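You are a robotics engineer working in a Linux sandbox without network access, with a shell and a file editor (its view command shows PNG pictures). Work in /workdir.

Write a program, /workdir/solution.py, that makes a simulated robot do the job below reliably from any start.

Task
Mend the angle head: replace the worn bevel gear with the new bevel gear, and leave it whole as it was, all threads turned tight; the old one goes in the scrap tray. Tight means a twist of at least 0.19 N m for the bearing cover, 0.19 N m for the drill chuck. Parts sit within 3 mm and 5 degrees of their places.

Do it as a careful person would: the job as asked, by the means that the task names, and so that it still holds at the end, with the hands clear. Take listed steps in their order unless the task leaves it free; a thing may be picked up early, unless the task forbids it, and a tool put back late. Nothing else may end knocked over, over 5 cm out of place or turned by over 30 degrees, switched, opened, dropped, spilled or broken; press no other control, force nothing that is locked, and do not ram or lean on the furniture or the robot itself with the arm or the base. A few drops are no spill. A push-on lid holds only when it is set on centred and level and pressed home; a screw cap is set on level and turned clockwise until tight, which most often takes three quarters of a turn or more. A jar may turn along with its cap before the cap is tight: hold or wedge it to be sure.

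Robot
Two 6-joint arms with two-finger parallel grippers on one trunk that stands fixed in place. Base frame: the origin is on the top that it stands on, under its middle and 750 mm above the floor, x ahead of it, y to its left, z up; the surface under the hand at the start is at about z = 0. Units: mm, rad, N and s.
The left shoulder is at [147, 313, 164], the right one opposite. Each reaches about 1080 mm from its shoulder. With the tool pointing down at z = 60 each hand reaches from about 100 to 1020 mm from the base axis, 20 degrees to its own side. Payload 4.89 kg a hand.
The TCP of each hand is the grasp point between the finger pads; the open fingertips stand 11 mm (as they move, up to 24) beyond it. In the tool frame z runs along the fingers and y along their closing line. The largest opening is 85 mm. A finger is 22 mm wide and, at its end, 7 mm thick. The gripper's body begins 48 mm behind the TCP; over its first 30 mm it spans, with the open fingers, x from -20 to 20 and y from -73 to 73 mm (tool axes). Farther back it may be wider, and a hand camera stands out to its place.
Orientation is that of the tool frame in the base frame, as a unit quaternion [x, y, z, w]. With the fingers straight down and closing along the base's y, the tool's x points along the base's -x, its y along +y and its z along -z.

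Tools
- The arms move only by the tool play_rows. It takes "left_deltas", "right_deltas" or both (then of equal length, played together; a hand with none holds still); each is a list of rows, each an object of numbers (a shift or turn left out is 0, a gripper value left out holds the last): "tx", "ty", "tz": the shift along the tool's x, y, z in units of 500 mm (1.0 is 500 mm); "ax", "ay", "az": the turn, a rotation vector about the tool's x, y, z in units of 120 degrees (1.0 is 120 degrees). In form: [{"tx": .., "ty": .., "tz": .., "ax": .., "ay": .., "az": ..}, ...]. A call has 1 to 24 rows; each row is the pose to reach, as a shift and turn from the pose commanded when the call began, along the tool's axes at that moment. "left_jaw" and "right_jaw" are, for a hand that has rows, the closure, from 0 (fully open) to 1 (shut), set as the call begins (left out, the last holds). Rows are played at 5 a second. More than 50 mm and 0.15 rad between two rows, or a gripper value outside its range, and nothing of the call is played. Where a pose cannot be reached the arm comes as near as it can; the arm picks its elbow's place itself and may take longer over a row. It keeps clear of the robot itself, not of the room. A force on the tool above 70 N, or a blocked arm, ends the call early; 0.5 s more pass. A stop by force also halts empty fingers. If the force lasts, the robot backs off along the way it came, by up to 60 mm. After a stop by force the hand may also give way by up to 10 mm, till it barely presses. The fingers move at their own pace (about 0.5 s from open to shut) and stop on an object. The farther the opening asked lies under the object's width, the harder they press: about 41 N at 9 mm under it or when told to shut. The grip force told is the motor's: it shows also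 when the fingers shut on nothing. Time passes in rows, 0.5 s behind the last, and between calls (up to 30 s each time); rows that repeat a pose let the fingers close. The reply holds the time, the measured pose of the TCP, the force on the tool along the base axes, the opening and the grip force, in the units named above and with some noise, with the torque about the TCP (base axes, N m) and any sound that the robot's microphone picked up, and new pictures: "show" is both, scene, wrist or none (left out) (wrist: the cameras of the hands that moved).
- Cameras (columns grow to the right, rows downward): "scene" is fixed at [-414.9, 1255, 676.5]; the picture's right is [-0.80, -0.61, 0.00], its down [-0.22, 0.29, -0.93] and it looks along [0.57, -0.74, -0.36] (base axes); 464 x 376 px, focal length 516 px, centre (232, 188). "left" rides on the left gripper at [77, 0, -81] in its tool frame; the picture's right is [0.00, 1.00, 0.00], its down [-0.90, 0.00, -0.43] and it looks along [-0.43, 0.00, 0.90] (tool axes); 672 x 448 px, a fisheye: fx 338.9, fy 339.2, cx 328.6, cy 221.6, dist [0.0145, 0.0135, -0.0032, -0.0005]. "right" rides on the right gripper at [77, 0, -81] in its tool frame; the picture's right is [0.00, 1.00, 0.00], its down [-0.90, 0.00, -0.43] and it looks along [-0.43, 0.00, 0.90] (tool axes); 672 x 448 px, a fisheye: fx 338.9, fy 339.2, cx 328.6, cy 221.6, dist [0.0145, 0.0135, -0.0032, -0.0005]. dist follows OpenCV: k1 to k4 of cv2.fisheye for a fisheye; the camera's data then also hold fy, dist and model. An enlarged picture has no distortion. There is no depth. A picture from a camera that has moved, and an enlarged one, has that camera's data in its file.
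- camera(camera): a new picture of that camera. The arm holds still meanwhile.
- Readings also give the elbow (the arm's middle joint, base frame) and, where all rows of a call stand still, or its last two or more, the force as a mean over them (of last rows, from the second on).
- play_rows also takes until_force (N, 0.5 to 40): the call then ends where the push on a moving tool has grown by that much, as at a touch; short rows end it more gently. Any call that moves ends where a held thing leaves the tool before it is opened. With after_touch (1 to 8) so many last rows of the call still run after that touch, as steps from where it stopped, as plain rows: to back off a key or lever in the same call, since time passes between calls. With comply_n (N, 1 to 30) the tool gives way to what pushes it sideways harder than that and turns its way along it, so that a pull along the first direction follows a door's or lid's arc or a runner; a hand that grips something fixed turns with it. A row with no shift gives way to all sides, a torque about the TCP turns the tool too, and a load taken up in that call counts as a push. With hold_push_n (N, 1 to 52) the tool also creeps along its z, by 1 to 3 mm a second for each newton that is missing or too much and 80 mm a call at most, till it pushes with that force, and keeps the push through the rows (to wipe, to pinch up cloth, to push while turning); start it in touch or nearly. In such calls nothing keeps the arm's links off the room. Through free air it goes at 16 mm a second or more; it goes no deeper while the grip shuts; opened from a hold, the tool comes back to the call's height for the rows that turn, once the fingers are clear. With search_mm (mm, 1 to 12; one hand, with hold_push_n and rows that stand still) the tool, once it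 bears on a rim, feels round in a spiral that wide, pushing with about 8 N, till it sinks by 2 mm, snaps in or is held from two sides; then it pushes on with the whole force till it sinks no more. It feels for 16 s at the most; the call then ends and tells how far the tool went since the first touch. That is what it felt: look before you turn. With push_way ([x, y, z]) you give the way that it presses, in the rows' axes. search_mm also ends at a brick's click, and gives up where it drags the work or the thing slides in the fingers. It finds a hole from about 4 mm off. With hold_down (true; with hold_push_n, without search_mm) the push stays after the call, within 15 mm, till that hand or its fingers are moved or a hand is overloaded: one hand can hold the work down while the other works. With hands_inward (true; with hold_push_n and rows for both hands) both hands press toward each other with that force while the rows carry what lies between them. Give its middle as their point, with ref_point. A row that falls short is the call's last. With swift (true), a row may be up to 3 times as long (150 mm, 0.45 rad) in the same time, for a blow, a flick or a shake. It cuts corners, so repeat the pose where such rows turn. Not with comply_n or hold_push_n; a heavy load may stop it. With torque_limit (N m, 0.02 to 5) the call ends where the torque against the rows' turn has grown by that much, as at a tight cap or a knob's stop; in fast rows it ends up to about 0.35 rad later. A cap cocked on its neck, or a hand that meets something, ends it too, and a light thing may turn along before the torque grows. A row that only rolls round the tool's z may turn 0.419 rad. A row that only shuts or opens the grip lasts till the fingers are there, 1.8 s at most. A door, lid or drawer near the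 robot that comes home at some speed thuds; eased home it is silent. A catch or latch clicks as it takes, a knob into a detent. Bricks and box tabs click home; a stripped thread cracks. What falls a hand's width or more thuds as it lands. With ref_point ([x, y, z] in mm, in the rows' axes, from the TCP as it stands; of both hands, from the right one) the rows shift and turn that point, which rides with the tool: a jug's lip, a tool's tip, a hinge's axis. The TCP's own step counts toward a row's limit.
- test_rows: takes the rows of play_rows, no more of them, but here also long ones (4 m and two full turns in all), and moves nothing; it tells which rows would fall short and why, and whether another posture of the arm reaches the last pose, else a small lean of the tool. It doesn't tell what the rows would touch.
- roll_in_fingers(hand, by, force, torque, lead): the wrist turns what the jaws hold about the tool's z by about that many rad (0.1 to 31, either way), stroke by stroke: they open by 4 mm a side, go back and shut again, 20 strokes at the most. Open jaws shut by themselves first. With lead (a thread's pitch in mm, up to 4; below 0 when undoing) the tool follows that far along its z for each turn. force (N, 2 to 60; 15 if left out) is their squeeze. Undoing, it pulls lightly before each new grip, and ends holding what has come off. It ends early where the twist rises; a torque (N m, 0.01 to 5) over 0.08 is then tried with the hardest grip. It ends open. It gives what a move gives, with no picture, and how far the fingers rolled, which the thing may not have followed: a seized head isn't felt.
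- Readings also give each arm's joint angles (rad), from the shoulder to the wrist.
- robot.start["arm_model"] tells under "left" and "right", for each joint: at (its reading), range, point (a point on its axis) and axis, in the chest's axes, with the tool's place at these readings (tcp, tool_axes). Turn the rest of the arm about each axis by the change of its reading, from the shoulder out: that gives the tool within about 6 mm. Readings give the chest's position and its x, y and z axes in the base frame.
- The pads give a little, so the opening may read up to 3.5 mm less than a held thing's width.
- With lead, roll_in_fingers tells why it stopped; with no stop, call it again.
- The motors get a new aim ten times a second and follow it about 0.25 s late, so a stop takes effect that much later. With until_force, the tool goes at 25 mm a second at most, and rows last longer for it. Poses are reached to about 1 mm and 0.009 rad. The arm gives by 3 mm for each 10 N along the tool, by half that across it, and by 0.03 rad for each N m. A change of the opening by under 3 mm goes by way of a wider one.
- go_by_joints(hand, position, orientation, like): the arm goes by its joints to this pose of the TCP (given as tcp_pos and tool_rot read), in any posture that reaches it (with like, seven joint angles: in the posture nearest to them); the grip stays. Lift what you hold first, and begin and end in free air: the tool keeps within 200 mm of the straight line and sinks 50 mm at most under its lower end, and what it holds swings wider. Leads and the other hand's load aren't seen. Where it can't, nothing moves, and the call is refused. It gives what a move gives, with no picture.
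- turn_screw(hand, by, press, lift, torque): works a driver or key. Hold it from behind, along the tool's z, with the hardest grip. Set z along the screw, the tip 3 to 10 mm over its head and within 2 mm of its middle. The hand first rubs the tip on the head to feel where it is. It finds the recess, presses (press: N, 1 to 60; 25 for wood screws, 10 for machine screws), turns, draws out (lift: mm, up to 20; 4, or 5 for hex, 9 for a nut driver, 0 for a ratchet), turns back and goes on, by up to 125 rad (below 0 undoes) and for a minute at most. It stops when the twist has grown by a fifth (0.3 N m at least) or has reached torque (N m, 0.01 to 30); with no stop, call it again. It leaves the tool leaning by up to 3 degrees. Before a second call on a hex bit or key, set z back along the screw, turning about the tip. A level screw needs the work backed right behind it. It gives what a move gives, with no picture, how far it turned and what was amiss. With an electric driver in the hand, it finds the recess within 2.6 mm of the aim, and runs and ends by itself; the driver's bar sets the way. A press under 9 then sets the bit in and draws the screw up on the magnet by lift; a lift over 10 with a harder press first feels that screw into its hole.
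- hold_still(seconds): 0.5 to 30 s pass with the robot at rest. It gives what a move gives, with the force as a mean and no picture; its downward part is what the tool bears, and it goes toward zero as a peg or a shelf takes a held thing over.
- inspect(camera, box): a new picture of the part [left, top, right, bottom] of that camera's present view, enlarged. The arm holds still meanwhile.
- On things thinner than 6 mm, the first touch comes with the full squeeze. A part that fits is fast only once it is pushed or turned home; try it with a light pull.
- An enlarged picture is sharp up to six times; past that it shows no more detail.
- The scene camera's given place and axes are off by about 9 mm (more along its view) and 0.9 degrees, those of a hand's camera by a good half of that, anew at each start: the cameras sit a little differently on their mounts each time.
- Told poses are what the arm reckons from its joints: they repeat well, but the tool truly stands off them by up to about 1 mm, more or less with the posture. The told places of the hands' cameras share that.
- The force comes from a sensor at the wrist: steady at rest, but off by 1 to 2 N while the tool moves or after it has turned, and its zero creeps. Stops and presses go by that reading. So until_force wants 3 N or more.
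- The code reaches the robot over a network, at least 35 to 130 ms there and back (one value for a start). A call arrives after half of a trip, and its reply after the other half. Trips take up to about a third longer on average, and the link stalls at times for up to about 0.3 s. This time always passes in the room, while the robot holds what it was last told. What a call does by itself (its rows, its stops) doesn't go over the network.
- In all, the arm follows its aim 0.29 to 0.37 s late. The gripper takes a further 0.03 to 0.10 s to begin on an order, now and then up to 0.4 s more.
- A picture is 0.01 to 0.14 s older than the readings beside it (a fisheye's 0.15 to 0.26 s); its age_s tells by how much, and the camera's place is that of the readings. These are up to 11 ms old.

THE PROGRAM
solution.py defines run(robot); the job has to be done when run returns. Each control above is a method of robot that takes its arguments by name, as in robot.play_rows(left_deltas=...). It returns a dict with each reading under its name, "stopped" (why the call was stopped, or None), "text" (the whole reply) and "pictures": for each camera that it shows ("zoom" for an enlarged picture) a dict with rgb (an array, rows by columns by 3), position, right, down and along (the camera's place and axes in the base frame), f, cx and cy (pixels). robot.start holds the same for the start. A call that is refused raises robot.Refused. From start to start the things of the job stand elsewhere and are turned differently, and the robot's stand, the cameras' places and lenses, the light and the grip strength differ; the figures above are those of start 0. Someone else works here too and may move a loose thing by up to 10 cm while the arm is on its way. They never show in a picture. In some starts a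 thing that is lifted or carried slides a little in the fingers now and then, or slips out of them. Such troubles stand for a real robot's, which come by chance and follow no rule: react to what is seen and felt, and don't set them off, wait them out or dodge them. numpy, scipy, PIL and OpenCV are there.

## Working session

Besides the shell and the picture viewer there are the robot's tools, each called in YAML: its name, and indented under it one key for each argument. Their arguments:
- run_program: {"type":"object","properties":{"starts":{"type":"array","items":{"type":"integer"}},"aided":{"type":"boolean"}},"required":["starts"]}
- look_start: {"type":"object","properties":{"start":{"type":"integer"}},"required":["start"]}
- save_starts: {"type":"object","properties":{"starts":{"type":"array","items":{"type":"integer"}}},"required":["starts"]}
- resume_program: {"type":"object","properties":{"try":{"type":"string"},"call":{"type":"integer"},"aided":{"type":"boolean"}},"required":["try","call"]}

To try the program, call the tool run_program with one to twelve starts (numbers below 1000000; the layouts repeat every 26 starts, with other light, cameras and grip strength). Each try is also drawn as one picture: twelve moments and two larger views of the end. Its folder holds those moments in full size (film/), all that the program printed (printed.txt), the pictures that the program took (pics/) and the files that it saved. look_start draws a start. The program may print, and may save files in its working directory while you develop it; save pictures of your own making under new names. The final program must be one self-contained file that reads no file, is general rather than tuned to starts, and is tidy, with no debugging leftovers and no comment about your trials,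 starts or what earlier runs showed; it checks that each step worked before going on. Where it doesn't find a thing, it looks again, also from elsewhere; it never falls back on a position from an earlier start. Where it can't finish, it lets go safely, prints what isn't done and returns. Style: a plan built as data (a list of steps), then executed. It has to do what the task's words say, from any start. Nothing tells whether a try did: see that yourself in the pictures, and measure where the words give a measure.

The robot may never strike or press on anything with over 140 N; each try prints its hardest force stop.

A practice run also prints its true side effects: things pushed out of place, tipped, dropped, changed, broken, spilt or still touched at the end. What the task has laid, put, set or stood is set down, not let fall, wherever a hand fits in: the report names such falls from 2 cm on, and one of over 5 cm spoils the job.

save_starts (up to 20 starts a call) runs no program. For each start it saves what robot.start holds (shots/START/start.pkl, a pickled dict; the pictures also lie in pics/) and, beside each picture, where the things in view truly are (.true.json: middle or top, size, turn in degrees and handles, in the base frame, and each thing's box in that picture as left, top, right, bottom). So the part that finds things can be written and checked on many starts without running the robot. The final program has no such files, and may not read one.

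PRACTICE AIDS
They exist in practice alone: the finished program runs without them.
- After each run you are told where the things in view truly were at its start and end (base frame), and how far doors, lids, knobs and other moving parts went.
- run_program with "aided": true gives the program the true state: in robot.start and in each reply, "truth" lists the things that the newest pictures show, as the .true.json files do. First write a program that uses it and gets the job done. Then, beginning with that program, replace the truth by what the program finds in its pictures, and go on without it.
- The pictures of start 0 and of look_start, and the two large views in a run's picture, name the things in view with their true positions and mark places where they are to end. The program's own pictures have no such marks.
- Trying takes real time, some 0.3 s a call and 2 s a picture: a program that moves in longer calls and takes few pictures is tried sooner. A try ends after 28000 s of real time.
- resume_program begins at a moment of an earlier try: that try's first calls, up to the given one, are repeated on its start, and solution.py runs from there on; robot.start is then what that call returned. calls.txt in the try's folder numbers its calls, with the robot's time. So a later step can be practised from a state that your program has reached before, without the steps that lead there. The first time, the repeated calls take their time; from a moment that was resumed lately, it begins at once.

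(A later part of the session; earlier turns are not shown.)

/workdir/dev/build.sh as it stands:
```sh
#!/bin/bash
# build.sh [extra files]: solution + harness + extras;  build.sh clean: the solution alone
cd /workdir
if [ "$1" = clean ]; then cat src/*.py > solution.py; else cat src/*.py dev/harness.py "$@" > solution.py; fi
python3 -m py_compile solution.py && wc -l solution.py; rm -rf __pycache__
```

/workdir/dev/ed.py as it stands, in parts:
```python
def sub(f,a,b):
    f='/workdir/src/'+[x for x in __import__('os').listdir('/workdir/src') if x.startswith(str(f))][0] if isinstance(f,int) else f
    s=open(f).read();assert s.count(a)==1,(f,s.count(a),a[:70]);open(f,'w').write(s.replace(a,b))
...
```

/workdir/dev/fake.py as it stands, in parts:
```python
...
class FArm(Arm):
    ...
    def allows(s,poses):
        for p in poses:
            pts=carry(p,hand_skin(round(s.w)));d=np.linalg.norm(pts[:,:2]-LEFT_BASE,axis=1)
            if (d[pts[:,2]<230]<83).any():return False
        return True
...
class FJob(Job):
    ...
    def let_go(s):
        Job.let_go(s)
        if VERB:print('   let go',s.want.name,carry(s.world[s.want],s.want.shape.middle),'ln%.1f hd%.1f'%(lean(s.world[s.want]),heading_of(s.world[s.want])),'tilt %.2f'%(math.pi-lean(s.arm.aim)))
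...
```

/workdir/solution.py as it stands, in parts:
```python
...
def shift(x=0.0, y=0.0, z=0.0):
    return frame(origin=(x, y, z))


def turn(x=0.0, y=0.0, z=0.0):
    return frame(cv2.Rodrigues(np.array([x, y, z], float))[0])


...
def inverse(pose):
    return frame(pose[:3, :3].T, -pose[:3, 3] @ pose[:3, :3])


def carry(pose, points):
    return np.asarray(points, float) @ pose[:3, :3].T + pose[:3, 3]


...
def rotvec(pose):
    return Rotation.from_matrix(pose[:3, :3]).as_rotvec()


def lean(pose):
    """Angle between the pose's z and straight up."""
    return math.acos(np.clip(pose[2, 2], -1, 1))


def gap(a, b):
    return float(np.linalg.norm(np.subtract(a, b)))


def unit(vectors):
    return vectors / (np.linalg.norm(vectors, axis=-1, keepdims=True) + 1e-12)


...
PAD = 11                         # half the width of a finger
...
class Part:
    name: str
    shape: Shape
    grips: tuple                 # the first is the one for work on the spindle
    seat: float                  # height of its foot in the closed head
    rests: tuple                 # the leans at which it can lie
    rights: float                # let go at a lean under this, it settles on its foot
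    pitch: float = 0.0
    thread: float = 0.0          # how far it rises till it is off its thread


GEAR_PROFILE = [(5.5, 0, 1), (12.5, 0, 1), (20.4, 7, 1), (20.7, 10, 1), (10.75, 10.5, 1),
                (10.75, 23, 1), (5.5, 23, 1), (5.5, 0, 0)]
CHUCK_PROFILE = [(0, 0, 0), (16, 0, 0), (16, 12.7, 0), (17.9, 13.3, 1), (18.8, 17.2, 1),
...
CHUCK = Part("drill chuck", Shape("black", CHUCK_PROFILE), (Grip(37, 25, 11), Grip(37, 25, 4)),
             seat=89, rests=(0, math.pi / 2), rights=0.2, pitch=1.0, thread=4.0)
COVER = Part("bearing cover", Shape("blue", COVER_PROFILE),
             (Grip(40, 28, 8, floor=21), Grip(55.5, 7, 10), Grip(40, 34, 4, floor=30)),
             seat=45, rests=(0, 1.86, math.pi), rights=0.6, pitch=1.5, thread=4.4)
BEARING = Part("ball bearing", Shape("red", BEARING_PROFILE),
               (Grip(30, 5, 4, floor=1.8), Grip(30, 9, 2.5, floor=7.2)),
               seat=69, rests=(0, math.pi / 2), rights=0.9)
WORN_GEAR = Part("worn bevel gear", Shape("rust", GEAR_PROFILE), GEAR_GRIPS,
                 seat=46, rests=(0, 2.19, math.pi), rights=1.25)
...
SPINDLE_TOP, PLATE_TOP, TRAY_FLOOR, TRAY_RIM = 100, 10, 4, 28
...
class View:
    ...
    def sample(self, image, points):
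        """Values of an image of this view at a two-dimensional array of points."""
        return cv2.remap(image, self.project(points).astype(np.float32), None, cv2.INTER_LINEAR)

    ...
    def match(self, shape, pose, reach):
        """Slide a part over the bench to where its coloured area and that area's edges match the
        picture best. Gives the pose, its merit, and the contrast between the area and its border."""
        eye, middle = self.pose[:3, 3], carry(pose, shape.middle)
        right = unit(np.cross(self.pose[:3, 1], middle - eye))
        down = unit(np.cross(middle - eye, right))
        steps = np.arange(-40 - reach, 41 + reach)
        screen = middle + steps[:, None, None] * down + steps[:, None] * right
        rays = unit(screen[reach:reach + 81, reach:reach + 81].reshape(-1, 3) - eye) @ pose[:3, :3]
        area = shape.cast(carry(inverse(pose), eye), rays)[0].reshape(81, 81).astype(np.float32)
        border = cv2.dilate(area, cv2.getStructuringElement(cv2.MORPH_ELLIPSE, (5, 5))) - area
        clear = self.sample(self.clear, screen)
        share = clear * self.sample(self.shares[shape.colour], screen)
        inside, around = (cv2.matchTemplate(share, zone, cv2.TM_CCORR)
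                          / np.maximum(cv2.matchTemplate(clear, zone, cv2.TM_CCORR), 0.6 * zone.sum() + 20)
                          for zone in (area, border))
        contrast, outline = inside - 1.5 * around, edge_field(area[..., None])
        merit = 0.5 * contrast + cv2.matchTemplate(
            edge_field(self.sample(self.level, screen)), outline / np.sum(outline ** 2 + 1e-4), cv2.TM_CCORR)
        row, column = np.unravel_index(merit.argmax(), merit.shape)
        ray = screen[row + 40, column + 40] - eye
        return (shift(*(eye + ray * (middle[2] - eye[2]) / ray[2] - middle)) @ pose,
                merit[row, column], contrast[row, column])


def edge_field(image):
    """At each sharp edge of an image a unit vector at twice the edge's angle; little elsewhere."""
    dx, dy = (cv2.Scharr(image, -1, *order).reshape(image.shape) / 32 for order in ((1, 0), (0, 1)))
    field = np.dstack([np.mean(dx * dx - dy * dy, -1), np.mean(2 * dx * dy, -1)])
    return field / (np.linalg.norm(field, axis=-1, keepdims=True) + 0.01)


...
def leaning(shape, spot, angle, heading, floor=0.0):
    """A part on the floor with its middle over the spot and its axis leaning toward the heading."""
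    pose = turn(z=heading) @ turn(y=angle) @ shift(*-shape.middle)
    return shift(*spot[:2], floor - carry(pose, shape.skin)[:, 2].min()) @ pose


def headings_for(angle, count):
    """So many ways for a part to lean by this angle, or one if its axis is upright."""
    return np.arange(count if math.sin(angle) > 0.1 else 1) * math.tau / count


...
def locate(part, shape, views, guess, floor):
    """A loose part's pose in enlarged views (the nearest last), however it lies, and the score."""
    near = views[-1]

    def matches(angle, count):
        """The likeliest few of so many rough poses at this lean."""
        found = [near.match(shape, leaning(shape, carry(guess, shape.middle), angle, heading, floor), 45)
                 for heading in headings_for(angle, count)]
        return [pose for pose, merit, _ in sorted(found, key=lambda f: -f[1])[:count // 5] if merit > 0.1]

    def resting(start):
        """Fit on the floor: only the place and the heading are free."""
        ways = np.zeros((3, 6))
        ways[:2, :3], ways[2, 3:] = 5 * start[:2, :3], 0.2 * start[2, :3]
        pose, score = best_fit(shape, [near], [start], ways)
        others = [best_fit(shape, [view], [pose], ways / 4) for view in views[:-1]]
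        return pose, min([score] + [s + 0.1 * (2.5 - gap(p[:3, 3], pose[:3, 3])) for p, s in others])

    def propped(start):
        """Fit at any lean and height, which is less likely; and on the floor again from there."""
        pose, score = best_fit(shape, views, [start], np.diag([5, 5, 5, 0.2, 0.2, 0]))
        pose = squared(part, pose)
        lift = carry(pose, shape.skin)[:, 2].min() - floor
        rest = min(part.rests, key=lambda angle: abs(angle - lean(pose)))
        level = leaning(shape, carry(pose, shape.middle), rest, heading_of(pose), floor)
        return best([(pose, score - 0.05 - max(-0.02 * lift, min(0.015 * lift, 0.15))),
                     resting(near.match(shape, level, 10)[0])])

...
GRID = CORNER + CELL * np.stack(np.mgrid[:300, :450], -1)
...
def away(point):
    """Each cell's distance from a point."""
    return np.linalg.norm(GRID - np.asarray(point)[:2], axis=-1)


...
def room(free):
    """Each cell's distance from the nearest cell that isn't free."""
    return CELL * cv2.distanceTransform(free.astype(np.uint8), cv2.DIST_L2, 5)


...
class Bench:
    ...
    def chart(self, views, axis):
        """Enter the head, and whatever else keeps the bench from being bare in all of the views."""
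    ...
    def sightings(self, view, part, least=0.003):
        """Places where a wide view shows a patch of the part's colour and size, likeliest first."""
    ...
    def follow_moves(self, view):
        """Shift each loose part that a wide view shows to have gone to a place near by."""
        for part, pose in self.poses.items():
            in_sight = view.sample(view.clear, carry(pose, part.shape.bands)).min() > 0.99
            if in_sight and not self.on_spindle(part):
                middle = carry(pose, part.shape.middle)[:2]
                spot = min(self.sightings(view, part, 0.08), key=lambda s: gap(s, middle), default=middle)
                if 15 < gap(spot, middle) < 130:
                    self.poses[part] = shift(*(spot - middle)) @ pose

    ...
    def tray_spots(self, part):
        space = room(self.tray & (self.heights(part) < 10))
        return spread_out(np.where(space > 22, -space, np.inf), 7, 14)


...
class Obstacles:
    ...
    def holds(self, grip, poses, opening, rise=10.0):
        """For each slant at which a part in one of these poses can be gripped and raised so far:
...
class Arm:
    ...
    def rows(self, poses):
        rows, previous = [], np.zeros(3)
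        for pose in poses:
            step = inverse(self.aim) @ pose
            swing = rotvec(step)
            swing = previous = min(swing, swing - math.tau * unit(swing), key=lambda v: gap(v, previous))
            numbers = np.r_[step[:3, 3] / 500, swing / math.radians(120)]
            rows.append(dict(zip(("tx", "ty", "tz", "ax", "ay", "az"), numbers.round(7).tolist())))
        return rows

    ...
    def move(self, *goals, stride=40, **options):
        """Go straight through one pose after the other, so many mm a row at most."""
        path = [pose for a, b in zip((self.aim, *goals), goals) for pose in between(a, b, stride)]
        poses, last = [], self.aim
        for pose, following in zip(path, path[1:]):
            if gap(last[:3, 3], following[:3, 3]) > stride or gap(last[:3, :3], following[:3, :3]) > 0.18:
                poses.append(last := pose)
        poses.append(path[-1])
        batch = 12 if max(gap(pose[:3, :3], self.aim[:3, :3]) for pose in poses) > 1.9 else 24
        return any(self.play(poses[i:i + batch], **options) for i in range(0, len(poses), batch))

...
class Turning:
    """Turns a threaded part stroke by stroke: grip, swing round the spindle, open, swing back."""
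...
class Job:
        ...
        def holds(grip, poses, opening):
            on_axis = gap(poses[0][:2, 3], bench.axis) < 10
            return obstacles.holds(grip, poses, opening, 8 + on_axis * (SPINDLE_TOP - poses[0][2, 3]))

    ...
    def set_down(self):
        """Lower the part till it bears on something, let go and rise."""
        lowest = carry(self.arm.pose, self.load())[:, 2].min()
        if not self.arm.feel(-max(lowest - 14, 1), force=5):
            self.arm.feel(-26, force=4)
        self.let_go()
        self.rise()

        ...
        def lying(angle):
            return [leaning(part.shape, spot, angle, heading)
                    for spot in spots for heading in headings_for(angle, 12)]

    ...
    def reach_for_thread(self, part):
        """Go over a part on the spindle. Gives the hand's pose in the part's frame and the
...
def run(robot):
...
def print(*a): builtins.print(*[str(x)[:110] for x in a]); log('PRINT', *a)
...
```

```bash
cd /workdir && cat src/60_job*
```

```text
# ---------------------------------------------------------------------------- the job

OVERVIEWS = [stance((310, y, z), math.pi, -0.44) for y, z in ((170, 380), (40, 390), (290, 350))]
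LOOKOUTS = [stance((140, 200, 330), math.pi, -0.3), stance((380, 150, 380), 0, 0.1)]
LOOKING_OPENING = 60
HOVER = 64                       # height of empty fingertips, to pass over loose parts
SNUG, ROOMY = 68, 130            # bare bench round a part: to stand it there, and to turn it over
SEEN, SURE = 0.6, 0.8            # scores from which a fit is believed, and no better one sought


@dataclass
class Hold:
    part: Part
    width: float
    opening: float               # of the fingers before and after
    pose: np.ndarray             # of the part in the tool's frame
    start: np.ndarray            # of the hand where it picks the part up
    goal: np.ndarray             # of the part where it is to go

    @property
    def end(self):
        """The pose of the hand that puts the part at its goal."""
        return self.goal @ inverse(self.pose)


class Job:
    def __init__(self, robot):
        self.arm, self.bench = Arm(robot), Bench()
        self.hold = None
        self.failed = []             # poses of the hand at which a part couldn't be taken
        self.wide_views, self.far_view = [], None

    # ---- getting about

    def load(self):
        return carry(self.hold.pose, self.hold.part.shape.skin) if self.hold else np.zeros((0, 3))

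    def heights(self):
        return self.bench.heights(self.hold and self.hold.part)

    def above(self, hand):
        """The pose over this one from which the hand can move off sideways. Should a part drop
        out of the fingers onto the bench, they pass over it."""
        beneath = min(150, self.heights()[away(hand[:3, 3]) < 35].max())
        tips = carry(hand, hand_skin(40))[:, 2].min()
        rise = max(HOVER, beneath + 10) - tips
        if self.hold:
            rise = max(self.hold.part.shape.height + 4 - tips,
                       beneath + 20 - carry(hand, self.load())[:, 2].min())
        return eased(shift(z=max(0, rise)) @ hand)

    def rise(self):
        self.arm.move(self.above(self.arm.aim), stride=15)

    def travel(self, goal, opening=None):
        """Go to a pose in free air; a load goes by the lowest way."""
        arm, obstacles = self.arm, Obstacles(self.heights())
        width = arm.opening if opening is None else opening
        routes = filter(len, (obstacles.route(arm.aim, goal, detour, width, self.load())
                              for detour in (0, 35, -35, 70, -70, 120, -120)))
        for route in sorted(routes, key=effort) if self.hold else routes:
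            if arm.allows(route):
                arm.move(*route, stride=30 if self.hold else 45, opening=opening)
                arm.trust_readings(0.4)
                return
        raise Setback("there is no clear way for the hand")

    # ---- looking

    def look_round(self, overview=OVERVIEWS[0]):
        """From above, bring the places of the tray and of the loose parts up to date."""
        if gap(self.arm.aim, overview) > 5:
            self.travel(overview, LOOKING_OPENING)
        view, bench = self.arm.look(), self.bench
        bench.find_tray(view)
        bench.follow_moves(view)
        return view

    def measure(self, part, guess, far=False):
        """Look closely at where a part is thought to be. Gives its pose and the fit's score."""
        bench, middle = self.bench, carry(guess, part.shape.middle)
        view = self.arm.zoom(middle, 65, part)
        views = [view] if far or self.far_view is None else [self.far_view, view]
        self.far_view = view if far else None
        pose, score = guess, 0.0
        if gap(middle[:2], bench.axis) < 35:
            top = min(part.seat + part.shape.height, SPINDLE_TOP)
            if part is not CHUCK:
                view.hide(carry(shift(*bench.axis), Shape.rings([6, 6], [top, SPINDLE_TOP], 12)[0]))
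            starts = [shift(*bench.axis, z) for z in np.arange(part.seat, SPINDLE_TOP, 4.5)]
            pose, score = best_fit(part.shape, [view], starts, np.diag([1, 1, 3, 0.02, 0.02, 0]))
            score *= gap(pose[:2, 3], bench.axis) < 3.5
            pose = shift(*bench.axis, pose[2, 3])
        on_red = part is BEARING and bench.tray[cell_of(middle)]
        for shape in (part.shape, BEARING_RIM) if on_red else (part.shape,):
            if score < 0.7:
                loose, loose_score = locate(part, shape, views, guess, bench.floor(middle))
                if loose_score > score and bench.has_room_for(part, loose):
                    pose, score = loose, loose_score
        return pose, score

    def confirm(self, part):
        """From near by, see whether a part is where it is thought to be, and how exactly."""
        pose, score = self.measure(part, self.bench.poses[part])
        if score >= SEEN:
            self.bench.poses[part] = pose
        return score >= SEEN

    def guesses(self, part):
        """Poses near which the part may be, from one viewpoint after the other."""
        bench, known = self.bench, self.bench.poses.get(part)
        for overview in OVERVIEWS + LOOKOUTS:
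            spots = bench.sightings(self.look_round(overview), part)[:4]
            if known is not None and gap(known[:2, 3], bench.axis) < 60:
                yield shift(*bench.axis, part.seat + part.thread)
            elif known is not None:
                spots.insert(1, known[:2, 3])
            for spot in spots + bench.tray_spots(part)[:1]:
                yield leaning(part.shape, spot, 0, 0, bench.floor(spot))

    def find(self, part):
        """Find a part wherever it is, looking from several places if need be."""
        best, best_score = None, 0.0
        for guess in self.guesses(part):
            pose, score = self.measure(part, guess, far=True)
            if score > best_score:
                best, best_score = (pose, self.far_view), score
            if score >= (SEEN if gap(pose[:2, 3], self.bench.axis) < 1 else SURE):
                break
        if best_score < SEEN:
            raise Setback(f"the {part.name} isn't to be found")
        self.bench.poses[part], self.far_view = best

    # ---- picking and placing

    def choose_hold(self, part, choices):
        """A hold that works both where the part is and at a goal; the choices are lists of
        goals, the most wanted first. Else one that gets the part out into the open, or None."""
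        bench, pose = self.bench, self.bench.poses[part]
        obstacles = Obstacles(bench.heights(part), self.failed)

        def holds(grip, poses, opening):
            on_axis = gap(poses[0][:2, 3], bench.axis) < 10
            return obstacles.holds(grip, poses, opening, 8 + on_axis * (SPINDLE_TOP - poses[0][2, 3]))

        ways = [(grip, grip.width + slack) for grip in part.grips for slack in (18, 9)]
        at_start = [holds(grip, [pose], opening) for grip, opening in ways]
        for goals in filter(len, choices if any(at_start) else ()):
            for (grip, opening), here in zip(ways, at_start):
                if here and (grip is part.grips[0] or gap(goals[0][:2, 3], bench.axis) > 10):
                    there = holds(grip, goals, opening)
                    slants = here.keys() & there.keys()
                    if slants:
                        slant = min(slants, key=lambda s: here[s][0] + there[s][0])
                        in_tool = inverse(grip.hand(slant))
                        return Hold(part, grip.width, opening, in_tool, here[slant][1],
                                    there[slant][1] @ in_tool)
        foot = [*carry(pose, part.shape.middle)[:2], carry(pose, part.shape.skin)[:, 2].min()]
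        moves = [shift(*spot) @ inverse(shift(*foot)) for spot in bench.free_spots(part, ROOMY, 4)]
        for hand, width, opening in obstacles.pinches(part.shape, pose):
            for move in moves:
                if obstacles.headroom((shift(z=8) @ move @ hand)[None], opening)[0] > 0:
                    return Hold(part, width, opening, inverse(hand) @ pose, hand, move @ pose)
        return None

    def plan_hold(self, part, choices):
        """Choose a hold. Where there is none, make way for the next attempt."""
        hold = self.choose_hold(part, choices())
        if hold:
            return hold
        if not self.clear_neighbour(part) and not self.bench.on_spindle(part):
            self.draw_out(part)
        raise Setback(f"the fingers had no room to take the {part.name}")

    def clear_neighbour(self, part):
        """Stand a part that is next to this one farther off. Tells whether there was one."""
        for other in self.bench.neighbours(part):
            places = functools.partial(self.standing_places, other, ROOMY)
            if self.choose_hold(other, places()):
                self.find(other)
                self.pick_up(other, places)
                self.put_down()
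                return True
        return False

    def draw_out(self, part):
        """Rest the shut fingertips on a part and draw it toward the open."""
        arm, bench = self.arm, self.bench
        obstacles = Obstacles(bench.heights(part))
        hand, pull = obstacles.drag(part.shape, bench.poses[part], bench.ways_out(part))
        self.travel(self.above(hand), 0)
        if arm.move(shift(z=-8) @ hand, stride=2, until_force=4):
            arm.move(pull @ arm.aim, stride=3, hold_push_n=6, push_way=arm.down)
            bench.poses[part] = pull @ bench.poses[part]
        self.rise()

    def approach(self, part, choices):
        """Go over the part and plan the hold again on a close look, till the plan stands. If a close
        look has failed here before and the part was found here again, the look from afar will do."""
        hold = self.plan_hold(part, choices)
        again = any(gap(hand[:3, 3], hold.start[:3, 3]) < 20 for hand in self.failed)
        self.failed.append(hold.start)
        for _ in range(3):
            self.travel(self.above(hold.start), hold.opening)
            if not self.confirm(part) and not again:
                raise Setback(f"the {part.name} is no longer where it was")
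            planned, hold = self.failed.pop(), self.plan_hold(part, choices)
            self.failed.append(hold.start)
            if gap(planned, hold.start) < 10 and gap(planned[:3, :3], hold.start[:3, :3]) < 0.45:
                break
        self.travel(self.above(hold.start), hold.opening)
        return hold

    def pick_up(self, part, choices):
        """Take the part so that it can be brought to one of the goals that choices() gives."""
        arm, bench = self.arm, self.bench
        hold = self.approach(part, choices)
        if arm.move(hold.start, stride=4.5, until_force=8):
            raise Setback(f"the fingers met something on their way to the {part.name}")
        arm.jaws(hold.width - 12)
        if abs(arm.opening - hold.width) > 4.5:
            arm.jaws(hold.opening)
            raise Setback(f"the fingers didn't close on the {part.name}")
        self.hold = hold
        lift = SPINDLE_TOP + 6 - bench.poses[part][2, 3] if bench.on_spindle(part) else 8
        if arm.feel(lift, force=14):
            self.let_go()
            raise Setback(f"the {part.name} doesn't come free")
        self.failed.pop()
        self.rise()
        self.check_hold()

    def check_hold(self):
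        arm = self.arm
        if not arm.grips:
            arm.call("hold_still", seconds=0.5)
        if not arm.grips or arm.opening < 4:
            name = self.hold.part.name
            self.let_go()
            raise Setback(f"the {name} slipped out of the fingers")

    def see_in_hand(self):
        """See how the part now sits in the fingers, for it may have slid or swung."""
        arm, hold, shape = self.arm, self.hold, self.hold.part.shape
        expected = arm.pose @ hold.pose
        view = arm.zoom(carry(expected, shape.middle), 48, hold.part)
        starts = [shift(z=-slide) @ expected @ about(shape.middle, turn(y=angle))
                  for angle in (0, -0.2, 0.2) for slide in (0, 3, 6, 10)]
        pose, score = best_fit(shape, [view], starts, np.diag([3, 1, 3, 0.005, 0.1, 0]))
        if score >= SEEN:
            hold.pose = inverse(arm.pose) @ pose
        return score >= SEEN

    def bring(self):
        """Carry the part over its goal. Tells whether it could be seen in the fingers there."""
        self.travel(self.above(self.hold.end))
        self.check_hold()
        return self.see_in_hand()

    def let_go(self):
        hold, self.hold = self.hold, None
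        self.bench.poses[hold.part] = squared(hold.part, self.arm.pose @ hold.pose)
        self.arm.jaws(hold.opening, rows=2)

    def set_down(self):
        """Lower the part till it bears on something, let go and rise."""
        lowest = carry(self.arm.pose, self.load())[:, 2].min()
        if not self.arm.feel(-max(lowest - 14, 1), force=5):
            self.arm.feel(-26, force=4)
        self.let_go()
        self.rise()

    def put_down(self):
        """Set the part at its goal on the bench or in the tray, and see how it lies there."""
        part = self.hold.part
        self.bring()
        self.arm.move(self.above(self.hold.end), stride=15)
        self.set_down()
        if not self.confirm(part):
            self.find(part)

    def slide_on(self):
        """Bring the part over the spindle, slide it down to its goal, let go and look."""
        arm, hold = self.arm, self.hold

        def excess():
            return (arm.pose @ hold.pose)[2, 3] - hold.goal[2, 3]

        if not self.bring():
            raise Setback(f"the {hold.part.name} sits badly in the fingers")
        arm.line_up(shift(z=SPINDLE_TOP + 6 - hold.goal[2, 3]) @ hold.end)
        arm.feel(-excess() - 3, force=8)
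        if excess() > 2.5:
            arm.play([arm.aim] * 3, hold_push_n=8, search_mm=4, push_way=arm.down)
            arm.feel(-max(excess(), 0) - 3, force=8)
        self.check_hold()
        if excess() > 4:
            raise Setback(f"the {hold.part.name} doesn't go down the spindle")
        self.let_go()
        self.rise()
        if not self.confirm(hold.part):
            self.find(hold.part)

    def standing_places(self, part, need=SNUG):
        """Goals on the bare bench: standing up if it can be done, else a step on the way there."""
        bench, now = self.bench, lean(self.bench.poses[part])
        yield [shift(*spot) for spot in bench.free_spots(part, need, 5)]
        spots = bench.free_spots(part, ROOMY, 4)
        yield [shift(*spot) for spot in spots]

        def lying(angle):
            return [leaning(part.shape, spot, angle, heading)
                    for spot in spots for heading in headings_for(angle, 12)]

        steps = [*np.arange(0.2, min(part.rights, now), 0.2), *(a for a in part.rests[1:] if a < now - 0.5)]
        yield from map(lying, steps)
        obstacles = Obstacles(bench.heights(part))
        grip = part.grips[now > 2]
        onward = obstacles.holds(grip, lying(steps[-1] if steps else 0), grip.width + 18).keys()
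        turned = lying(min(part.rests, key=lambda angle: abs(angle - now)))
        promise = [len(onward & obstacles.holds(grip, [pose], grip.width + 18).keys()) for pose in turned]
        yield from ([turned[i]] for i in np.argsort(promise)[::-1][:8])

    def stands_free(self, part):
        pose = self.bench.poses[part]
        return lean(pose) < 0.1 and pose[2, 3] < 2.5

    def stand_up(self, part):
        for _ in range(5):
            if self.stands_free(part):
                return
            self.pick_up(part, lambda: self.standing_places(part))
            self.put_down()
        raise Setback(f"the {part.name} won't stand on the bench")

    # ---- turning the threads

    def reach_for_thread(self, part):
        """Go over a part on the spindle. Gives the hand's pose in the part's frame and the
        headings between which the hand can swing round the spindle."""
        bench, grip = self.bench, part.grips[0]
        obstacles, seat = Obstacles(bench.heights(part)), shift(*bench.axis, part.seat)
        x, y = bench.axis - SHOULDER[:2]
        headings = math.atan2(y, x) - 0.15 + np.arange(-math.tau, 0, 0.05)
        options = []
        for slant in range(0, 37, 6):
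            hands = np.array([seat @ turn(z=heading) @ grip.hand(slant) for heading in headings])
            clear = obstacles.headroom(hands, grip.width + 12)[0] > 1
            run = headings[largest(clear & Posture.of(shift(z=part.thread + 4) @ hands).possible)][:72]
            options.append((len(run) * (1 - slant / 60 if slant else 3), grip.hand(slant), list(run)))
        _, hand, run = max(options, key=lambda option: option[0])
        if len(run) > 10:
            self.travel(self.above(seat @ turn(z=np.mean(run)) @ hand), grip.width + 16)
        for _ in range(2):
            while len(run) > 10 and not self.arm.allows([seat @ turn(z=h) @ hand for h in run[len(run) // 2:]]):
                run = run[:-3]
            run.reverse()
        if len(run) <= 10:
            raise Setback(f"the hand has no room to turn the {part.name}")
        return hand, run[1], run[-2]

    def turning(self, part):
        hand, first, last = self.reach_for_thread(part)
        turning = Turning(self.arm, part, self.bench.axis, self.bench.poses[part][2, 3], hand, first, last)
        if self.arm.move(turning.stance((first + last) / 2), stride=4.5, until_force=8):
            raise Setback(f"the fingers met something on their way to the {part.name}")
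        return turning

    # ---- the steps of the plan

    def make_room(self):
        """fold the left arm away"""
        fold_left_arm(self.arm)
        self.arm.move(shift(z=max(0, 400 - self.arm.aim[2, 3])) @ self.arm.aim)

    def survey(self):
        """look the bench over"""
        bench, self.wide_views = self.bench, []
        for overview in OVERVIEWS[1:]:
            self.travel(overview, 85)
            self.wide_views.append(self.arm.look(balance=not self.wide_views))
            bench.find_tray(self.wide_views[-1])
        axis = bench.guess_axis(self.wide_views)
        bench.poses = {CHUCK: shift(*axis, CHUCK.seat)}
        bench.chart(self.wide_views, axis)

    def find_spindle(self):
        """measure where the spindle stands"""
        arm, bench = self.arm, self.bench
        chuck, views = bench.poses[CHUCK], []
        over = self.above(stance((*bench.axis, SPINDLE_TOP), -1.6, 0))
        for pose in [OVERVIEWS[-1]] + [over @ turn(z=roll) for roll in (-2.4, -1.0, 0.4)]:
            self.travel(pose, LOOKING_OPENING)
            views.append(arm.zoom(carry(chuck, (0, 0, 10)), 62, CHUCK))
        mount, chuck, score = calibrate(views, chuck)
        if score < 0.55:
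            self.survey()
            raise Setback("the head's outline doesn't fit its pictures")
        arm.mount = mount
        bench.poses = {part: shift(*chuck[:2, 3], part.seat) for part in (WORN_GEAR, BEARING, COVER, CHUCK)}
        for view in self.wide_views:
            view.pose = view.told @ mount
        bench.chart(self.wide_views, chuck[:2, 3].copy())

    def have_ready(self, part):
        """find the {}"""
        self.find(part)
        self.bench.chart(self.wide_views, self.bench.axis)

    def take_off(self, part):
        """take the {} off and stand it aside"""
        if part.pitch and self.bench.on_spindle(part):
            self.turning(part).undo()
            self.bench.poses[part] = shift(*self.bench.axis, part.seat + part.thread)
            self.rise()
        self.find(part)
        self.stand_up(part)

    def scrap(self, part):
        """have the {} in the scrap tray"""
        bench = self.bench

        def in_tray():
            rest = min(part.rests, key=lambda angle: abs(angle - lean(bench.poses[part])))
            yield [leaning(part.shape, spot, rest, heading, TRAY_FLOOR) for spot in bench.tray_spots(part)
                   for heading in headings_for(rest, 8)]
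            yield from self.standing_places(part)

        if not any(bench.find_tray(self.look_round(overview)) for overview in OVERVIEWS):
            raise Setback("the scrap tray isn't to be seen")
        self.find(part)
        for _ in range(4):
            if bench.in_tray(part):
                return
            self.pick_up(part, in_tray)
            self.put_down()
            self.look_round()
        raise Setback(f"the {part.name} isn't in the tray")

    def put_on(self, part):
        """put the {} on the spindle"""
        bench, height = self.bench, part.seat + part.thread

        def places():
            if lean(bench.poses[part]) < 0.3:
                yield [shift(*bench.axis, height)]
            yield from self.standing_places(part)

        self.find(part)
        for _ in range(5):
            if bench.seated(part, height):
                return
            self.pick_up(part, places)
            if gap(self.hold.goal[:2, 3], bench.axis) < 10:
                self.slide_on()
            else:
                self.put_down()
        raise Setback(f"the {part.name} doesn't sit in its place")

    def screw_tight(self, part):
        """screw the {} tight"""
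        if not self.bench.on_spindle(part):
            self.put_on(part)
        turning = self.turning(part)
        twist = turning.do_up()
        self.rise()
        ran_down = turning.height < part.seat + 1.5
        if not (self.confirm(part) and self.bench.seated(part, part.seat) or ran_down):
            self.take_off(part)
            raise Setback(f"the {part.name} jammed before it was down")
        print(f"The {part.name} is tight at {twist:.2f} N m.")

    def withdraw(self):
        """take the hand clear"""
        self.travel(OVERVIEWS[0], LOOKING_OPENING)

    # ---- after a setback

    def recover(self):
        """Get the hand empty and clear: what it still holds is set down, not dropped."""
        arm, bench, hold = self.arm, self.bench, self.hold
        self.far_view = None
        if hold and not arm.grips:
            self.let_go()
        elif hold:
            try:
                arm.feel(self.above(arm.aim)[2, 3] - arm.aim[2, 3], force=14)
                self.rise()
                for spot in bench.free_spots(hold.part, 90, 1):
                    middle = carry(arm.aim @ hold.pose, hold.part.shape.middle)
                    self.travel(self.above(shift(*spot) @ shift(*-middle) @ arm.aim))
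            finally:
                self.set_down() if arm.grips else self.let_go()
        else:
            arm.jaws(max(arm.opening, min(arm.opening + 9, LOOKING_OPENING)))
        arm.trust_readings(0.5)
        self.rise()
```

```bash
cd /workdir && sed -n 60,92p src/40_bench.py; time Q=1 python3 dev/fake.py 0 "[0]" | tail -30
```

```text
def head_heights(offsets, heading):
    """The height of the emptied head and its stand at these offsets from the spindle."""
    along, aside = np.moveaxis(offsets @ turn(z=heading)[:2, :2], -1, 0)
    blocks = [top * ((back < along) & (along < front) & (np.abs(aside) < half_width))
              for back, front, half_width, top in HEAD_BLOCKS]
    drums = [top * (np.hypot(along, aside) < radius) for radius, top in HEAD_DRUMS]
    return np.max(blocks + drums, axis=0)


class Bench:
    """What stands where, as plans seen from above."""

    def __init__(self):
        self.axis = None                 # of the spindle
        self.tray = self.plate = self.clutter = np.zeros(GRID.shape[:2], bool)
        self.poses = {}                  # where each part was last known to be
        mast = np.where(np.abs(GRID[..., 1]) < 35, 4 * (35 - GRID[..., 0]), 0)
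        self.robot = np.max([mast, 130 * (away((0, 0)) < 70), 240 * (away(LEFT_BASE) < 80)], axis=0)
        self.fixed = self.robot

    @staticmethod
    def guess_axis(views):
        """Where a black chuck stands over a blue cover on a green plate, in all of the views."""
        stack = [("black", CHUCK.seat + 15, 12), ("blue", COVER.seat, 25), ("green", 6, 50)]
        score = np.prod([blurred(view.sample(view.shares[colour] * view.clear, layer(z)), radius)
                         for view in views for colour, z, radius in stack], axis=0)
        if score.max() ** (1 / (3 * len(views))) < 0.12:
            raise Setback("the angle head isn't to be seen")
        return GRID.reshape(-1, 2)[score.argmax()]

    def chart(self, views, axis):
        """Enter the head, and whatever else keeps the bench from being bare in all of the views."""
26 of 26
real	2m7.932s
user	2m7.964s
sys	0m0.238s
```

```bash
cd /workdir && cat dev/harness.py; cat dev/last.py; ls runs | tail -30
```

```text
# ======== development harness (not part of the solution)
import builtins, pickle, time, traceback
np.set_printoptions(precision=1, suppress=True, linewidth=250)
_log = open('log.txt', 'a'); _calls = open('moves.txt', 'a'); _S = {'n': 0, 'c': 0, 'job': None, 'truth': {}}
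def log(*a):
    t = _S['job'].arm.readings.get('t') if _S['job'] else 0
    for f in (_log, _calls): builtins.print('%s c%d' % (t, _S['c']), *a, file=f, flush=True)
def print(*a): builtins.print(*[str(x)[:110] for x in a]); log('PRINT', *a)
def _h(T): return '%s hd%.2f tl%.2f' % (T[:3, 3], math.atan2(T[1, 0], T[0, 0]), math.pi - lean(T))
def _p(part, T): return '%s ln%.0f hd%.0f' % (carry(T, part.shape.middle), math.degrees(lean(T)), math.degrees(math.atan2(T[1, 2], T[0, 2])))
def _t(part):
    t = _S['truth'].get(part.name)
    return 'TRUE %s ln%s' % (t['centre'], t['tilt']) if t else ''
_call = Arm.call
def call(self, name, **k):
    r = _call(self, name, **k); _S['c'] += 1
    for t in r.get('truth') or []: _S['truth'][t['name']] = t
    L = self.readings
    ex = [l for l in r['text'].split('\n') if not l.startswith(('left_', 'right_', 'chest', 't:', 'right joints allow', 'stopped', 'stops so'))]
    if name == 'play_rows':
        builtins.print(L['t'], 'c%d' % _S['c'], len(k['right_deltas']), _h(self.pose), 'F', L['right_force'], 'T', L['right_ft_torque'], 'w', L['right_width'], L['right_grip_force'], (r['stopped'] or '')[:90], *ex, file=_calls, flush=True)
        if ex: log('NOTE', *ex)
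    if name == 'test_rows' and 'fall short' in r['text']: log('TEST', r['text'][:200])
    return r
Arm.call = call
_view = Arm.view
def view(self, picture):
    v = _view(self, picture); _S['n'] += 1; v.n = _S['n']; _S['view'] = v
    d = dict(picture); d['rgb'] = cv2.imencode('.png', d['rgb'][..., ::-1])[1]
    d.update(tool=self.pose, opening=self.opening, mount=self.mount, grey=self.grey, truth=dict(_S['truth']))
    pickle.dump(d, open('v%03d.pkl' % v.n, 'wb')); return v
Arm.view = view
def _draw(v, part, pose, tag):
    im = v.lens['rgb'].copy()
    if pose is not None:
        for u in v.project(carry(pose, part.shape.outline(carry(inverse(pose), v.pose[:3, 3]))[0])): cv2.circle(im, (int(round(u[0])), int(round(u[1]))), 2, (0, 255, 0), -1)
    cv2.imwrite('o%03d_%s.jpg' % (v.n, tag), im[..., ::-1])
def _wrap(owner, name, after):
    f = owner[name] if isinstance(owner, dict) else getattr(owner, name)
    @functools.wraps(f)
    def g(*a, **k):
        t = time.process_time(); r = f(*a, **k); _S['dt'] = time.process_time() - t; after(r, *a, **k); return r
    owner.__setitem__(name, g) if isinstance(owner, dict) else setattr(owner, name, g)
_wrap(globals(), 'best_fit', lambda r, *a, **k: _S.update(fit=r, how='fit'))
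_wrap(globals(), 'locate', lambda r, *a, **k: _S.update(fit=r, how='loc'))
def _m(r, job, part, guess, far=False, **k):
    log('measure v%d' % _S['n'], part.name, 'far' * far, _S['how'], '%.2f' % r[1], _p(part, r[0]), _t(part), '%.1fs' % _S['dt']); _draw(_S['view'], part, r[0], part.name[-4:])
_wrap(Job, 'measure', _m)
_bring = Job.see_in_hand
def bring(job):
    h = job.hold; was = h.pose; n = _S['n']
    try: return _bring(job)
    finally:
        if _S['n'] > n:
            e = inverse(job.arm.pose @ was) @ _S['fit'][0]
            log('inhand v%d' % _S['n'], h.part.name, '%.2f' % _S['fit'][1], e[:3, 3], np.degrees(rotvec(e)), _p(h.part, _S['fit'][0]), _t(h.part)); _draw(_S['view'], h.part, _S['fit'][0], 'hand')
Job.see_in_hand = bring
_wrap(Job, 'choose_hold', lambda h, job, part, c: log('NOHOLD', part.name, '%.1fs' % _S['dt']) if h is None else log('hold', h.width, h.opening, _h(h.start), '->', _p(part, h.goal), _h(h.goal @ inverse(h.pose)), '%.1fs' % _S['dt']))
_wrap(globals(), 'calibrate', lambda r, v, c: log('calib', r[0][:3, 3], np.degrees(rotvec(r[0])), 'axis', r[1][:3, 3], 'guess', c[:2, 3], '%.2f' % r[2], _t(CHUCK)))
_wrap(Turning, 'centre', lambda r, s, a, b: builtins.print('    axis', s.axis, file=_calls))
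_wrap(Turning, 'undo', lambda r, s: log('undone', s.axis, 'h %.1f range %.2f %.2f rate %.2f' % (s.height, s.first, s.last, s.rate), _t(s.part)))
_wrap(Turning, 'do_up', lambda r, s: log('tight %.2f' % r, s.axis, 'h %.1f' % s.height, _t(s.part)))
_wrap(Obstacles, 'drag', lambda r, *a: log('drag', _h(r[0]), 'by', r[1][:2, 3]))
_wrap(Job, 'clear_neighbour', lambda r, *a: r and log('cleared a neighbour'))
def _map(job, name):
    H = job.bench.heights(); cv2.imwrite(name, cv2.applyColorMap(np.uint8(255 * np.sqrt(np.clip(H / 330, 0, 1))), cv2.COLORMAP_TURBO))
_attempt = attempt
def attempt(job, step):
    _S['job'] = job; log('STEP', describe(step)); k = PLAN.index(step)
    b = job.bench
    pickle.dump(dict(call=_S['c'], aim=job.arm.aim, mount=job.arm.mount, grey=job.arm.grey, camera=job.arm.camera, lens=dict(job.arm.lens), bench={a: (x.astype(np.float16) if a in ('robot', 'fixed') else x) for a, x in vars(b).items() if a != 'poses'}, poses={p.name: x for p, x in b.poses.items()}), open('state%02d_c%d.pkl' % (k, _S['c']), 'wb'))
    try: r = _attempt(job, step)
    except Exception: log(traceback.format_exc()); raise
    if k == 3 or not r: _map(job, 'map%d.png' % k)
    return r
import sys; sys.path.insert(0,'/workdir/dev')
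from off import *
it=[]
for s in sys.argv[2:]:
    d='runs/%s_start%s'%(sys.argv[1],s)
    o=sorted(glob.glob(d+'/o*.jpg'));it+=[(cv2.imread(o[-1])[...,::-1],str(s))]
    vs=[f for f in sorted(glob.glob(d+'/v*.pkl'))[-9:] if 'dist' in pickle.load(open(f,'rb'))]
    it+=[(lv(vs[-1]).lens['rgb'][:400,150:600],'')]
montage('a',6,310,it)
022_start529
022_start530
022_start531
023_start260
023_start261
023_start262
023_start264
023_start266
023_start269
024_start260
024_start261
024_start262
024_start264
024_start266
024_start269
024_start270
024_start273
025_start334
025_start335
025_start336
025_start337
025_start338
025_start339
025_start340
025_start341
025_start342
025_start343
025_start344
025_start345
026_start342
```

```bash
cd /workdir && dev/build.sh clean && awk 'length>105{print FILENAME":"FNR": "length}' src/*.py | wc -l; awk 'length>110{print FILENAME":"FNR": "length": "$0}' src/*.py; python3 - <<'E'
import ast,re,collections
s=open('solution.py').read(); t=ast.parse(s)
names=set()
for n in ast.walk(t):
    if isinstance(n,(ast.FunctionDef,ast.ClassDef)): names.add(n.name)
    if isinstance(n,ast.Name) and isinstance(n.ctx,ast.Store): names.add(n.id)
    if isinstance(n,ast.Attribute) and isinstance(n.ctx,ast.Store): names.add(n.attr)
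    if isinstance(n,ast.arg): names.add(n.arg)
c=collections.Counter(re.findall(r'\w+',s))
print('once:',[n for n in names if c[n]<2])
for f in ast.walk(t):
    if isinstance(f,ast.FunctionDef):
        st={n.id for n in ast.walk(f) if isinstance(n,ast.Name) and isinstance(n.ctx,ast.Store)}|{a.arg for a in f.args.args}
        ld={n.id for n in ast.walk(f) if isinstance(n,ast.Name) and isinstance(n.ctx,ast.Load)}
        u=st-ld-{'_','self'}
        if u: print(f.name,u)
E
grep -n -i -E "start [0-9]|trial|earlier run|debug|truth|pickle|open\(" solution.py
```

```text
1685 solution.py
14
src/60_job.py:355: 112:             while len(run) > 10 and not self.arm.allows([seat @ turn(z=h) @ hand for h in run[len(run) // 2:]]):
once: []
```

```bash
cd /workdir && awk 'length>104{print FILENAME":"FNR": "length": "$0}' src/*.py; cat dev/ed.py
```

```text
src/30_vision.py:91: 107:                           / np.maximum(cv2.matchTemplate(clear, zone, cv2.TM_CCORR), 0.6 * zone.sum() + 20)
src/30_vision.py:95: 109:             edge_field(self.sample(self.level, screen)), outline / np.sum(outline ** 2 + 1e-4), cv2.TM_CCORR)
src/30_vision.py:228: 105:         found = [near.match(shape, leaning(shape, carry(guess, shape.middle), angle, heading, floor), 45)
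src/30_vision.py:230: 106:         return [pose for pose, merit, _ in sorted(found, key=lambda f: -f[1])[:count // 5] if merit > 0.1]
src/40_bench.py:98: 108:         bulk = np.dstack([GRID, np.where(away(axis) < 20, CHUCK.seat + CHUCK.shape.height, head)])[head > 0]
src/40_bench.py:105: 106:         self.clutter = ~ndimage.binary_fill_holes((room(beyond < 32) > 32) | (room(self.robot <= 0) < 50))
src/40_bench.py:144: 106:                 spot = min(self.sightings(view, part, 0.08), key=lambda s: gap(s, middle), default=middle)
src/40_bench.py:264: 106:             for i, height in enumerate((path[:, 2, 3] - 1.5 * np.abs(gone - gone[1:-1, None])).max(1), 1):
src/40_bench.py:329: 105:                 if skew < 0.6 and max(np.abs(patch[:, 0] - x).min() for patch in (one, other)) < PAD - 4:
src/50_arm.py:76: 105:             swing = previous = min(swing, swing - math.tau * unit(swing), key=lambda v: gap(v, previous))
src/50_arm.py:107: 106:             if gap(last[:3, 3], following[:3, 3]) > stride or gap(last[:3, :3], following[:3, :3]) > 0.18:
src/60_job.py:315: 108:         steps = [*np.arange(0.2, min(part.rights, now), 0.2), *(a for a in part.rests[1:] if a < now - 0.5)]
src/60_job.py:321: 106:         promise = [len(onward & obstacles.holds(grip, [pose], grip.width + 18).keys()) for pose in turned]
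src/60_job.py:355: 112:             while len(run) > 10 and not self.arm.allows([seat @ turn(z=h) @ hand for h in run[len(run) // 2:]]):
src/60_job.py:364: 107:         turning = Turning(self.arm, part, self.bench.axis, self.bench.poses[part][2, 3], hand, first, last)
src/60_job.py:400: 108:         bench.poses = {part: shift(*chuck[:2, 3], part.seat) for part in (WORN_GEAR, BEARING, COVER, CHUCK)}
src/60_job.py:425: 106:             yield [leaning(part.shape, spot, rest, heading, TRAY_FLOOR) for spot in bench.tray_spots(part)
def sub(f,a,b):
    f='/workdir/src/'+[x for x in __import__('os').listdir('/workdir/src') if x.startswith(str(f))][0] if isinstance(f,int) else f
    s=open(f).read();assert s.count(a)==1,(f,s.count(a),a[:70]);open(f,'w').write(s.replace(a,b))
def block(f,a,z,b):
    """replace from a up to (not including) z"""
    f='/workdir/src/'+[x for x in __import__('os').listdir('/workdir/src') if x.startswith(str(f))][0] if isinstance(f,int) else f
    s=open(f).read();assert s.count(a)==1,(f,s.count(a),a[:70]);i=s.index(a);j=s.index(z,i+len(a)) if z else len(s);open(f,'w').write(s[:i]+b+s[j:])
```

```bash
cd /workdir && cp -r src dev/src_v2 && python3 - <<'E'
import sys; sys.path.insert(0,'dev')
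from ed import *
sub(30,'''        inside, around = (cv2.matchTemplate(share, zone, cv2.TM_CCORR)
                          / np.maximum(cv2.matchTemplate(clear, zone, cv2.TM_CCORR), 0.6 * zone.sum() + 20)
                          for zone in (area, border))
        contrast, outline = inside - 1.5 * around, edge_field(area[..., None])
        merit = 0.5 * contrast + cv2.matchTemplate(
            edge_field(self.sample(self.level, screen)), outline / np.sum(outline ** 2 + 1e-4), cv2.TM_CCORR)
''','''        inside, around = (overlap(share, zone) / np.maximum(overlap(clear, zone), 0.6 * zone.sum() + 20)
                          for zone in (area, border))
        contrast = inside - 1.5 * around
        edges, outline = edge_field(self.sample(self.level, screen)), edge_field(area[..., None])
        merit = 0.5 * contrast + overlap(edges, outline / np.sum(outline ** 2 + 1e-4))
''')
sub(30,'''def edge_field(image):''','''def overlap(image, pattern):
    """For each place of the pattern in the image, the sum of their products."""
    return cv2.matchTemplate(image, pattern, cv2.TM_CCORR)


def edge_field(image):''')
sub(30,'''    near = views[-1]

    def matches(angle, count):
        """The likeliest few of so many rough poses at this lean."""
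        found = [near.match(shape, leaning(shape, carry(guess, shape.middle), angle, heading, floor), 45)
                 for heading in headings_for(angle, count)]
        return [pose for pose, merit, _ in sorted(found, key=lambda f: -f[1])[:count // 5] if merit > 0.1]
''','''    near, spot = views[-1], carry(guess, shape.middle)

    def matches(angle, count):
        """The likeliest few of so many rough poses at this lean."""
        found = [near.match(shape, leaning(shape, spot, angle, heading, floor), 45)
                 for heading in headings_for(angle, count)]
        found.sort(key=lambda match: -match[1])
        return [pose for pose, merit, _ in found[:count // 5] if merit > 0.1]
''')
sub(40,'''        bulk = np.dstack([GRID, np.where(away(axis) < 20, CHUCK.seat + CHUCK.shape.height, head)])[head > 0]
        eye = views[-1].pose[:3, 3]
''','''        closed_head = np.where(away(axis) < 20, CHUCK.seat + CHUCK.shape.height, head)
        bulk, eye = np.dstack([GRID, closed_head])[head > 0], views[-1].pose[:3, 3]
''')
sub(40,'''        self.clutter = ~ndimage.binary_fill_holes((room(beyond < 32) > 32) | (room(self.robot <= 0) < 50))
''','''        by_robot = room(self.robot <= 0) < 50
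        self.clutter = ~ndimage.binary_fill_holes((room(beyond < 32) > 32) | by_robot)
''')
sub(40,'''                middle = carry(pose, part.shape.middle)[:2]
                spot = min(self.sightings(view, part, 0.08), key=lambda s: gap(s, middle), default=middle)
''','''                middle, spots = carry(pose, part.shape.middle)[:2], self.sightings(view, part, 0.08)
                spot = min(spots, key=lambda s: gap(s, middle), default=middle)
''')
sub(40,'''            for i, height in enumerate((path[:, 2, 3] - 1.5 * np.abs(gone - gone[1:-1, None])).max(1), 1):
''','''            ramped = (path[:, 2, 3] - 1.5 * np.abs(gone - gone[1:-1, None])).max(1)
            for i, height in enumerate(ramped, 1):
''')
sub(40,'''                if skew < 0.6 and max(np.abs(patch[:, 0] - x).min() for patch in (one, other)) < PAD - 4:
''','''                on_pads = all(np.abs(patch[:, 0] - x).min() < PAD - 4 for patch in (one, other))
                if skew < 0.6 and on_pads:
''')
sub(50,'''        rows, previous = [], np.zeros(3)
        for pose in poses:
            step = inverse(self.aim) @ pose
            swing = rotvec(step)
            swing = previous = min(swing, swing - math.tau * unit(swing), key=lambda v: gap(v, previous))
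''','''        rows, swing = [], np.zeros(3)
        for pose in poses:
            step = inverse(self.aim) @ pose
            short_way = rotvec(step)
            long_way = short_way - math.tau * unit(short_way)
            swing = short_way if gap(short_way, swing) <= gap(long_way, swing) else long_way
''')
sub(50,'''        for pose, following in zip(path, path[1:]):
            if gap(last[:3, 3], following[:3, 3]) > stride or gap(last[:3, :3], following[:3, :3]) > 0.18:
''','''        for pose, after in zip(path, path[1:]):
            if gap(last[:3, 3], after[:3, 3]) > stride or gap(last[:3, :3], after[:3, :3]) > 0.18:
''')
sub(60,'''        steps = [*np.arange(0.2, min(part.rights, now), 0.2), *(a for a in part.rests[1:] if a < now - 0.5)]
''','''        steps = list(np.arange(0.2, min(part.rights, now), 0.2))
        steps += [angle for angle in part.rests[1:] if angle < now - 0.5]
''')
sub(60,'''        turned = lying(min(part.rests, key=lambda angle: abs(angle - now)))
        promise = [len(onward & obstacles.holds(grip, [pose], grip.width + 18).keys()) for pose in turned]
''','''        turned = lying(part.nearest_rest(now))
        promise = [len(onward & obstacles.holds(grip, [pose], grip.width + 18)) for pose in turned]
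''')
sub(20,'''    thread: float = 0.0          # how far it rises till it is off its thread
''','''    thread: float = 0.0          # how far it rises till it is off its thread

    def nearest_rest(self, angle):
        return min(self.rests, key=lambda rest: abs(rest - angle))
''')
sub(30,'''        rest = min(part.rests, key=lambda angle: abs(angle - lean(pose)))
''','''        rest = part.nearest_rest(lean(pose))
''')
sub(60,'''            rest = min(part.rests, key=lambda angle: abs(angle - lean(bench.poses[part])))
            yield [leaning(part.shape, spot, rest, heading, TRAY_FLOOR) for spot in bench.tray_spots(part)
                   for heading in headings_for(rest, 8)]
''','''            rest = part.nearest_rest(lean(bench.poses[part]))
            yield [leaning(part.shape, spot, rest, heading, TRAY_FLOOR)
                   for spot in bench.tray_spots(part) for heading in headings_for(rest, 8)]
''')
sub(60,'''        options = []
        for slant in range(0, 37, 6):
            hands = np.array([seat @ turn(z=heading) @ grip.hand(slant) for heading in headings])
''','''
        def swept(hand, angles):
            return np.array([seat @ turn(z=angle) @ hand for angle in angles])

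        options = []
        for slant in range(0, 37, 6):
            hands = swept(grip.hand(slant), headings)
''')
sub(60,'''            while len(run) > 10 and not self.arm.allows([seat @ turn(z=h) @ hand for h in run[len(run) // 2:]]):
''','''            while len(run) > 10 and not self.arm.allows(swept(hand, run[len(run) // 2:])):
''')
sub(60,'''        hand, first, last = self.reach_for_thread(part)
        turning = Turning(self.arm, part, self.bench.axis, self.bench.poses[part][2, 3], hand, first, last)
        if self.arm.move(turning''','''        arm, bench = self.arm, self.bench
        hand, first, last = self.reach_for_thread(part)
        turning = Turning(arm, part, bench.axis, bench.poses[part][2, 3], hand, first, last)
        if arm.move(turning''')
sub(60,'''        arm.mount = mount
        bench.poses = {part: shift(*chuck[:2, 3], part.seat) for part in (WORN_GEAR, BEARING, COVER, CHUCK)}
''','''        arm.mount, axis = mount, chuck[:2, 3].copy()
        bench.poses = {part: shift(*axis, part.seat) for part in (WORN_GEAR, BEARING, COVER, CHUCK)}
''')
sub(60,'''        bench.chart(self.wide_views, chuck[:2, 3].copy())
''','''        bench.chart(self.wide_views, axis)
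''')
sub(60,'''        best, best_score = None, 0.0
''','''        found, best_score = None, 0.0
''')
sub(60,'''                best, best_score = (pose, self.far_view), score
''','''                found, best_score = (pose, self.far_view), score
''')
sub(60,'''self.far_view = best
''','''self.far_view = found
''')
sub(60,'''                self.set_down() if arm.grips else self.let_go()
''','''                if arm.grips:
                    self.set_down()
                else:
                    self.let_go()
''')
E
dev/build.sh clean; awk 'length>104{print FILENAME":"FNR": "length": "$0}' src/*.py; python3 -c "
d={1:2,3:4}; e={3:1}; print(d.keys() & e)"; time Q=1 python3 dev/fake.py 0 "[0]" | tail -3; grep -n -B3 -A1 '^# -----' solution.py | head -80
```

```text
1706 solution.py
{3}
26 of 26
19-    """A step went wrong in a way that a fresh look and another go may mend."""
20-
21-
22:# ---------------------------------------------------------------------------- poses (4 x 4, mm)
23-
--
73-    return (angle + math.pi) % math.tau - math.pi
74-
75-
76:# ---------------------------------------------------------------------------- the right arm's build
77-
--
176-        count += 1
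177-
178-
179:# ---------------------------------------------------------------------------- the parts
180-
--
309-               (57, 76, 32, 56)]                           # the clamp
310-
311-
312:# ---------------------------------------------------------------------------- seeing
313-
--
572-        fits += map(propped, starts)
573-    return best(fits)
574-
575:# ---------------------------------------------------------------------------- the bench
576-
--
912-                yield hand, width, opening
913-
914-
915:# ---------------------------------------------------------------------------- moving
916-
--
1146-        raise Setback(f"the {part.name} doesn't get tight")
1147-
1148-
1149:# ---------------------------------------------------------------------------- the job
1150-
real	2m21.612s
user	2m21.179s
sys	0m0.250s
```

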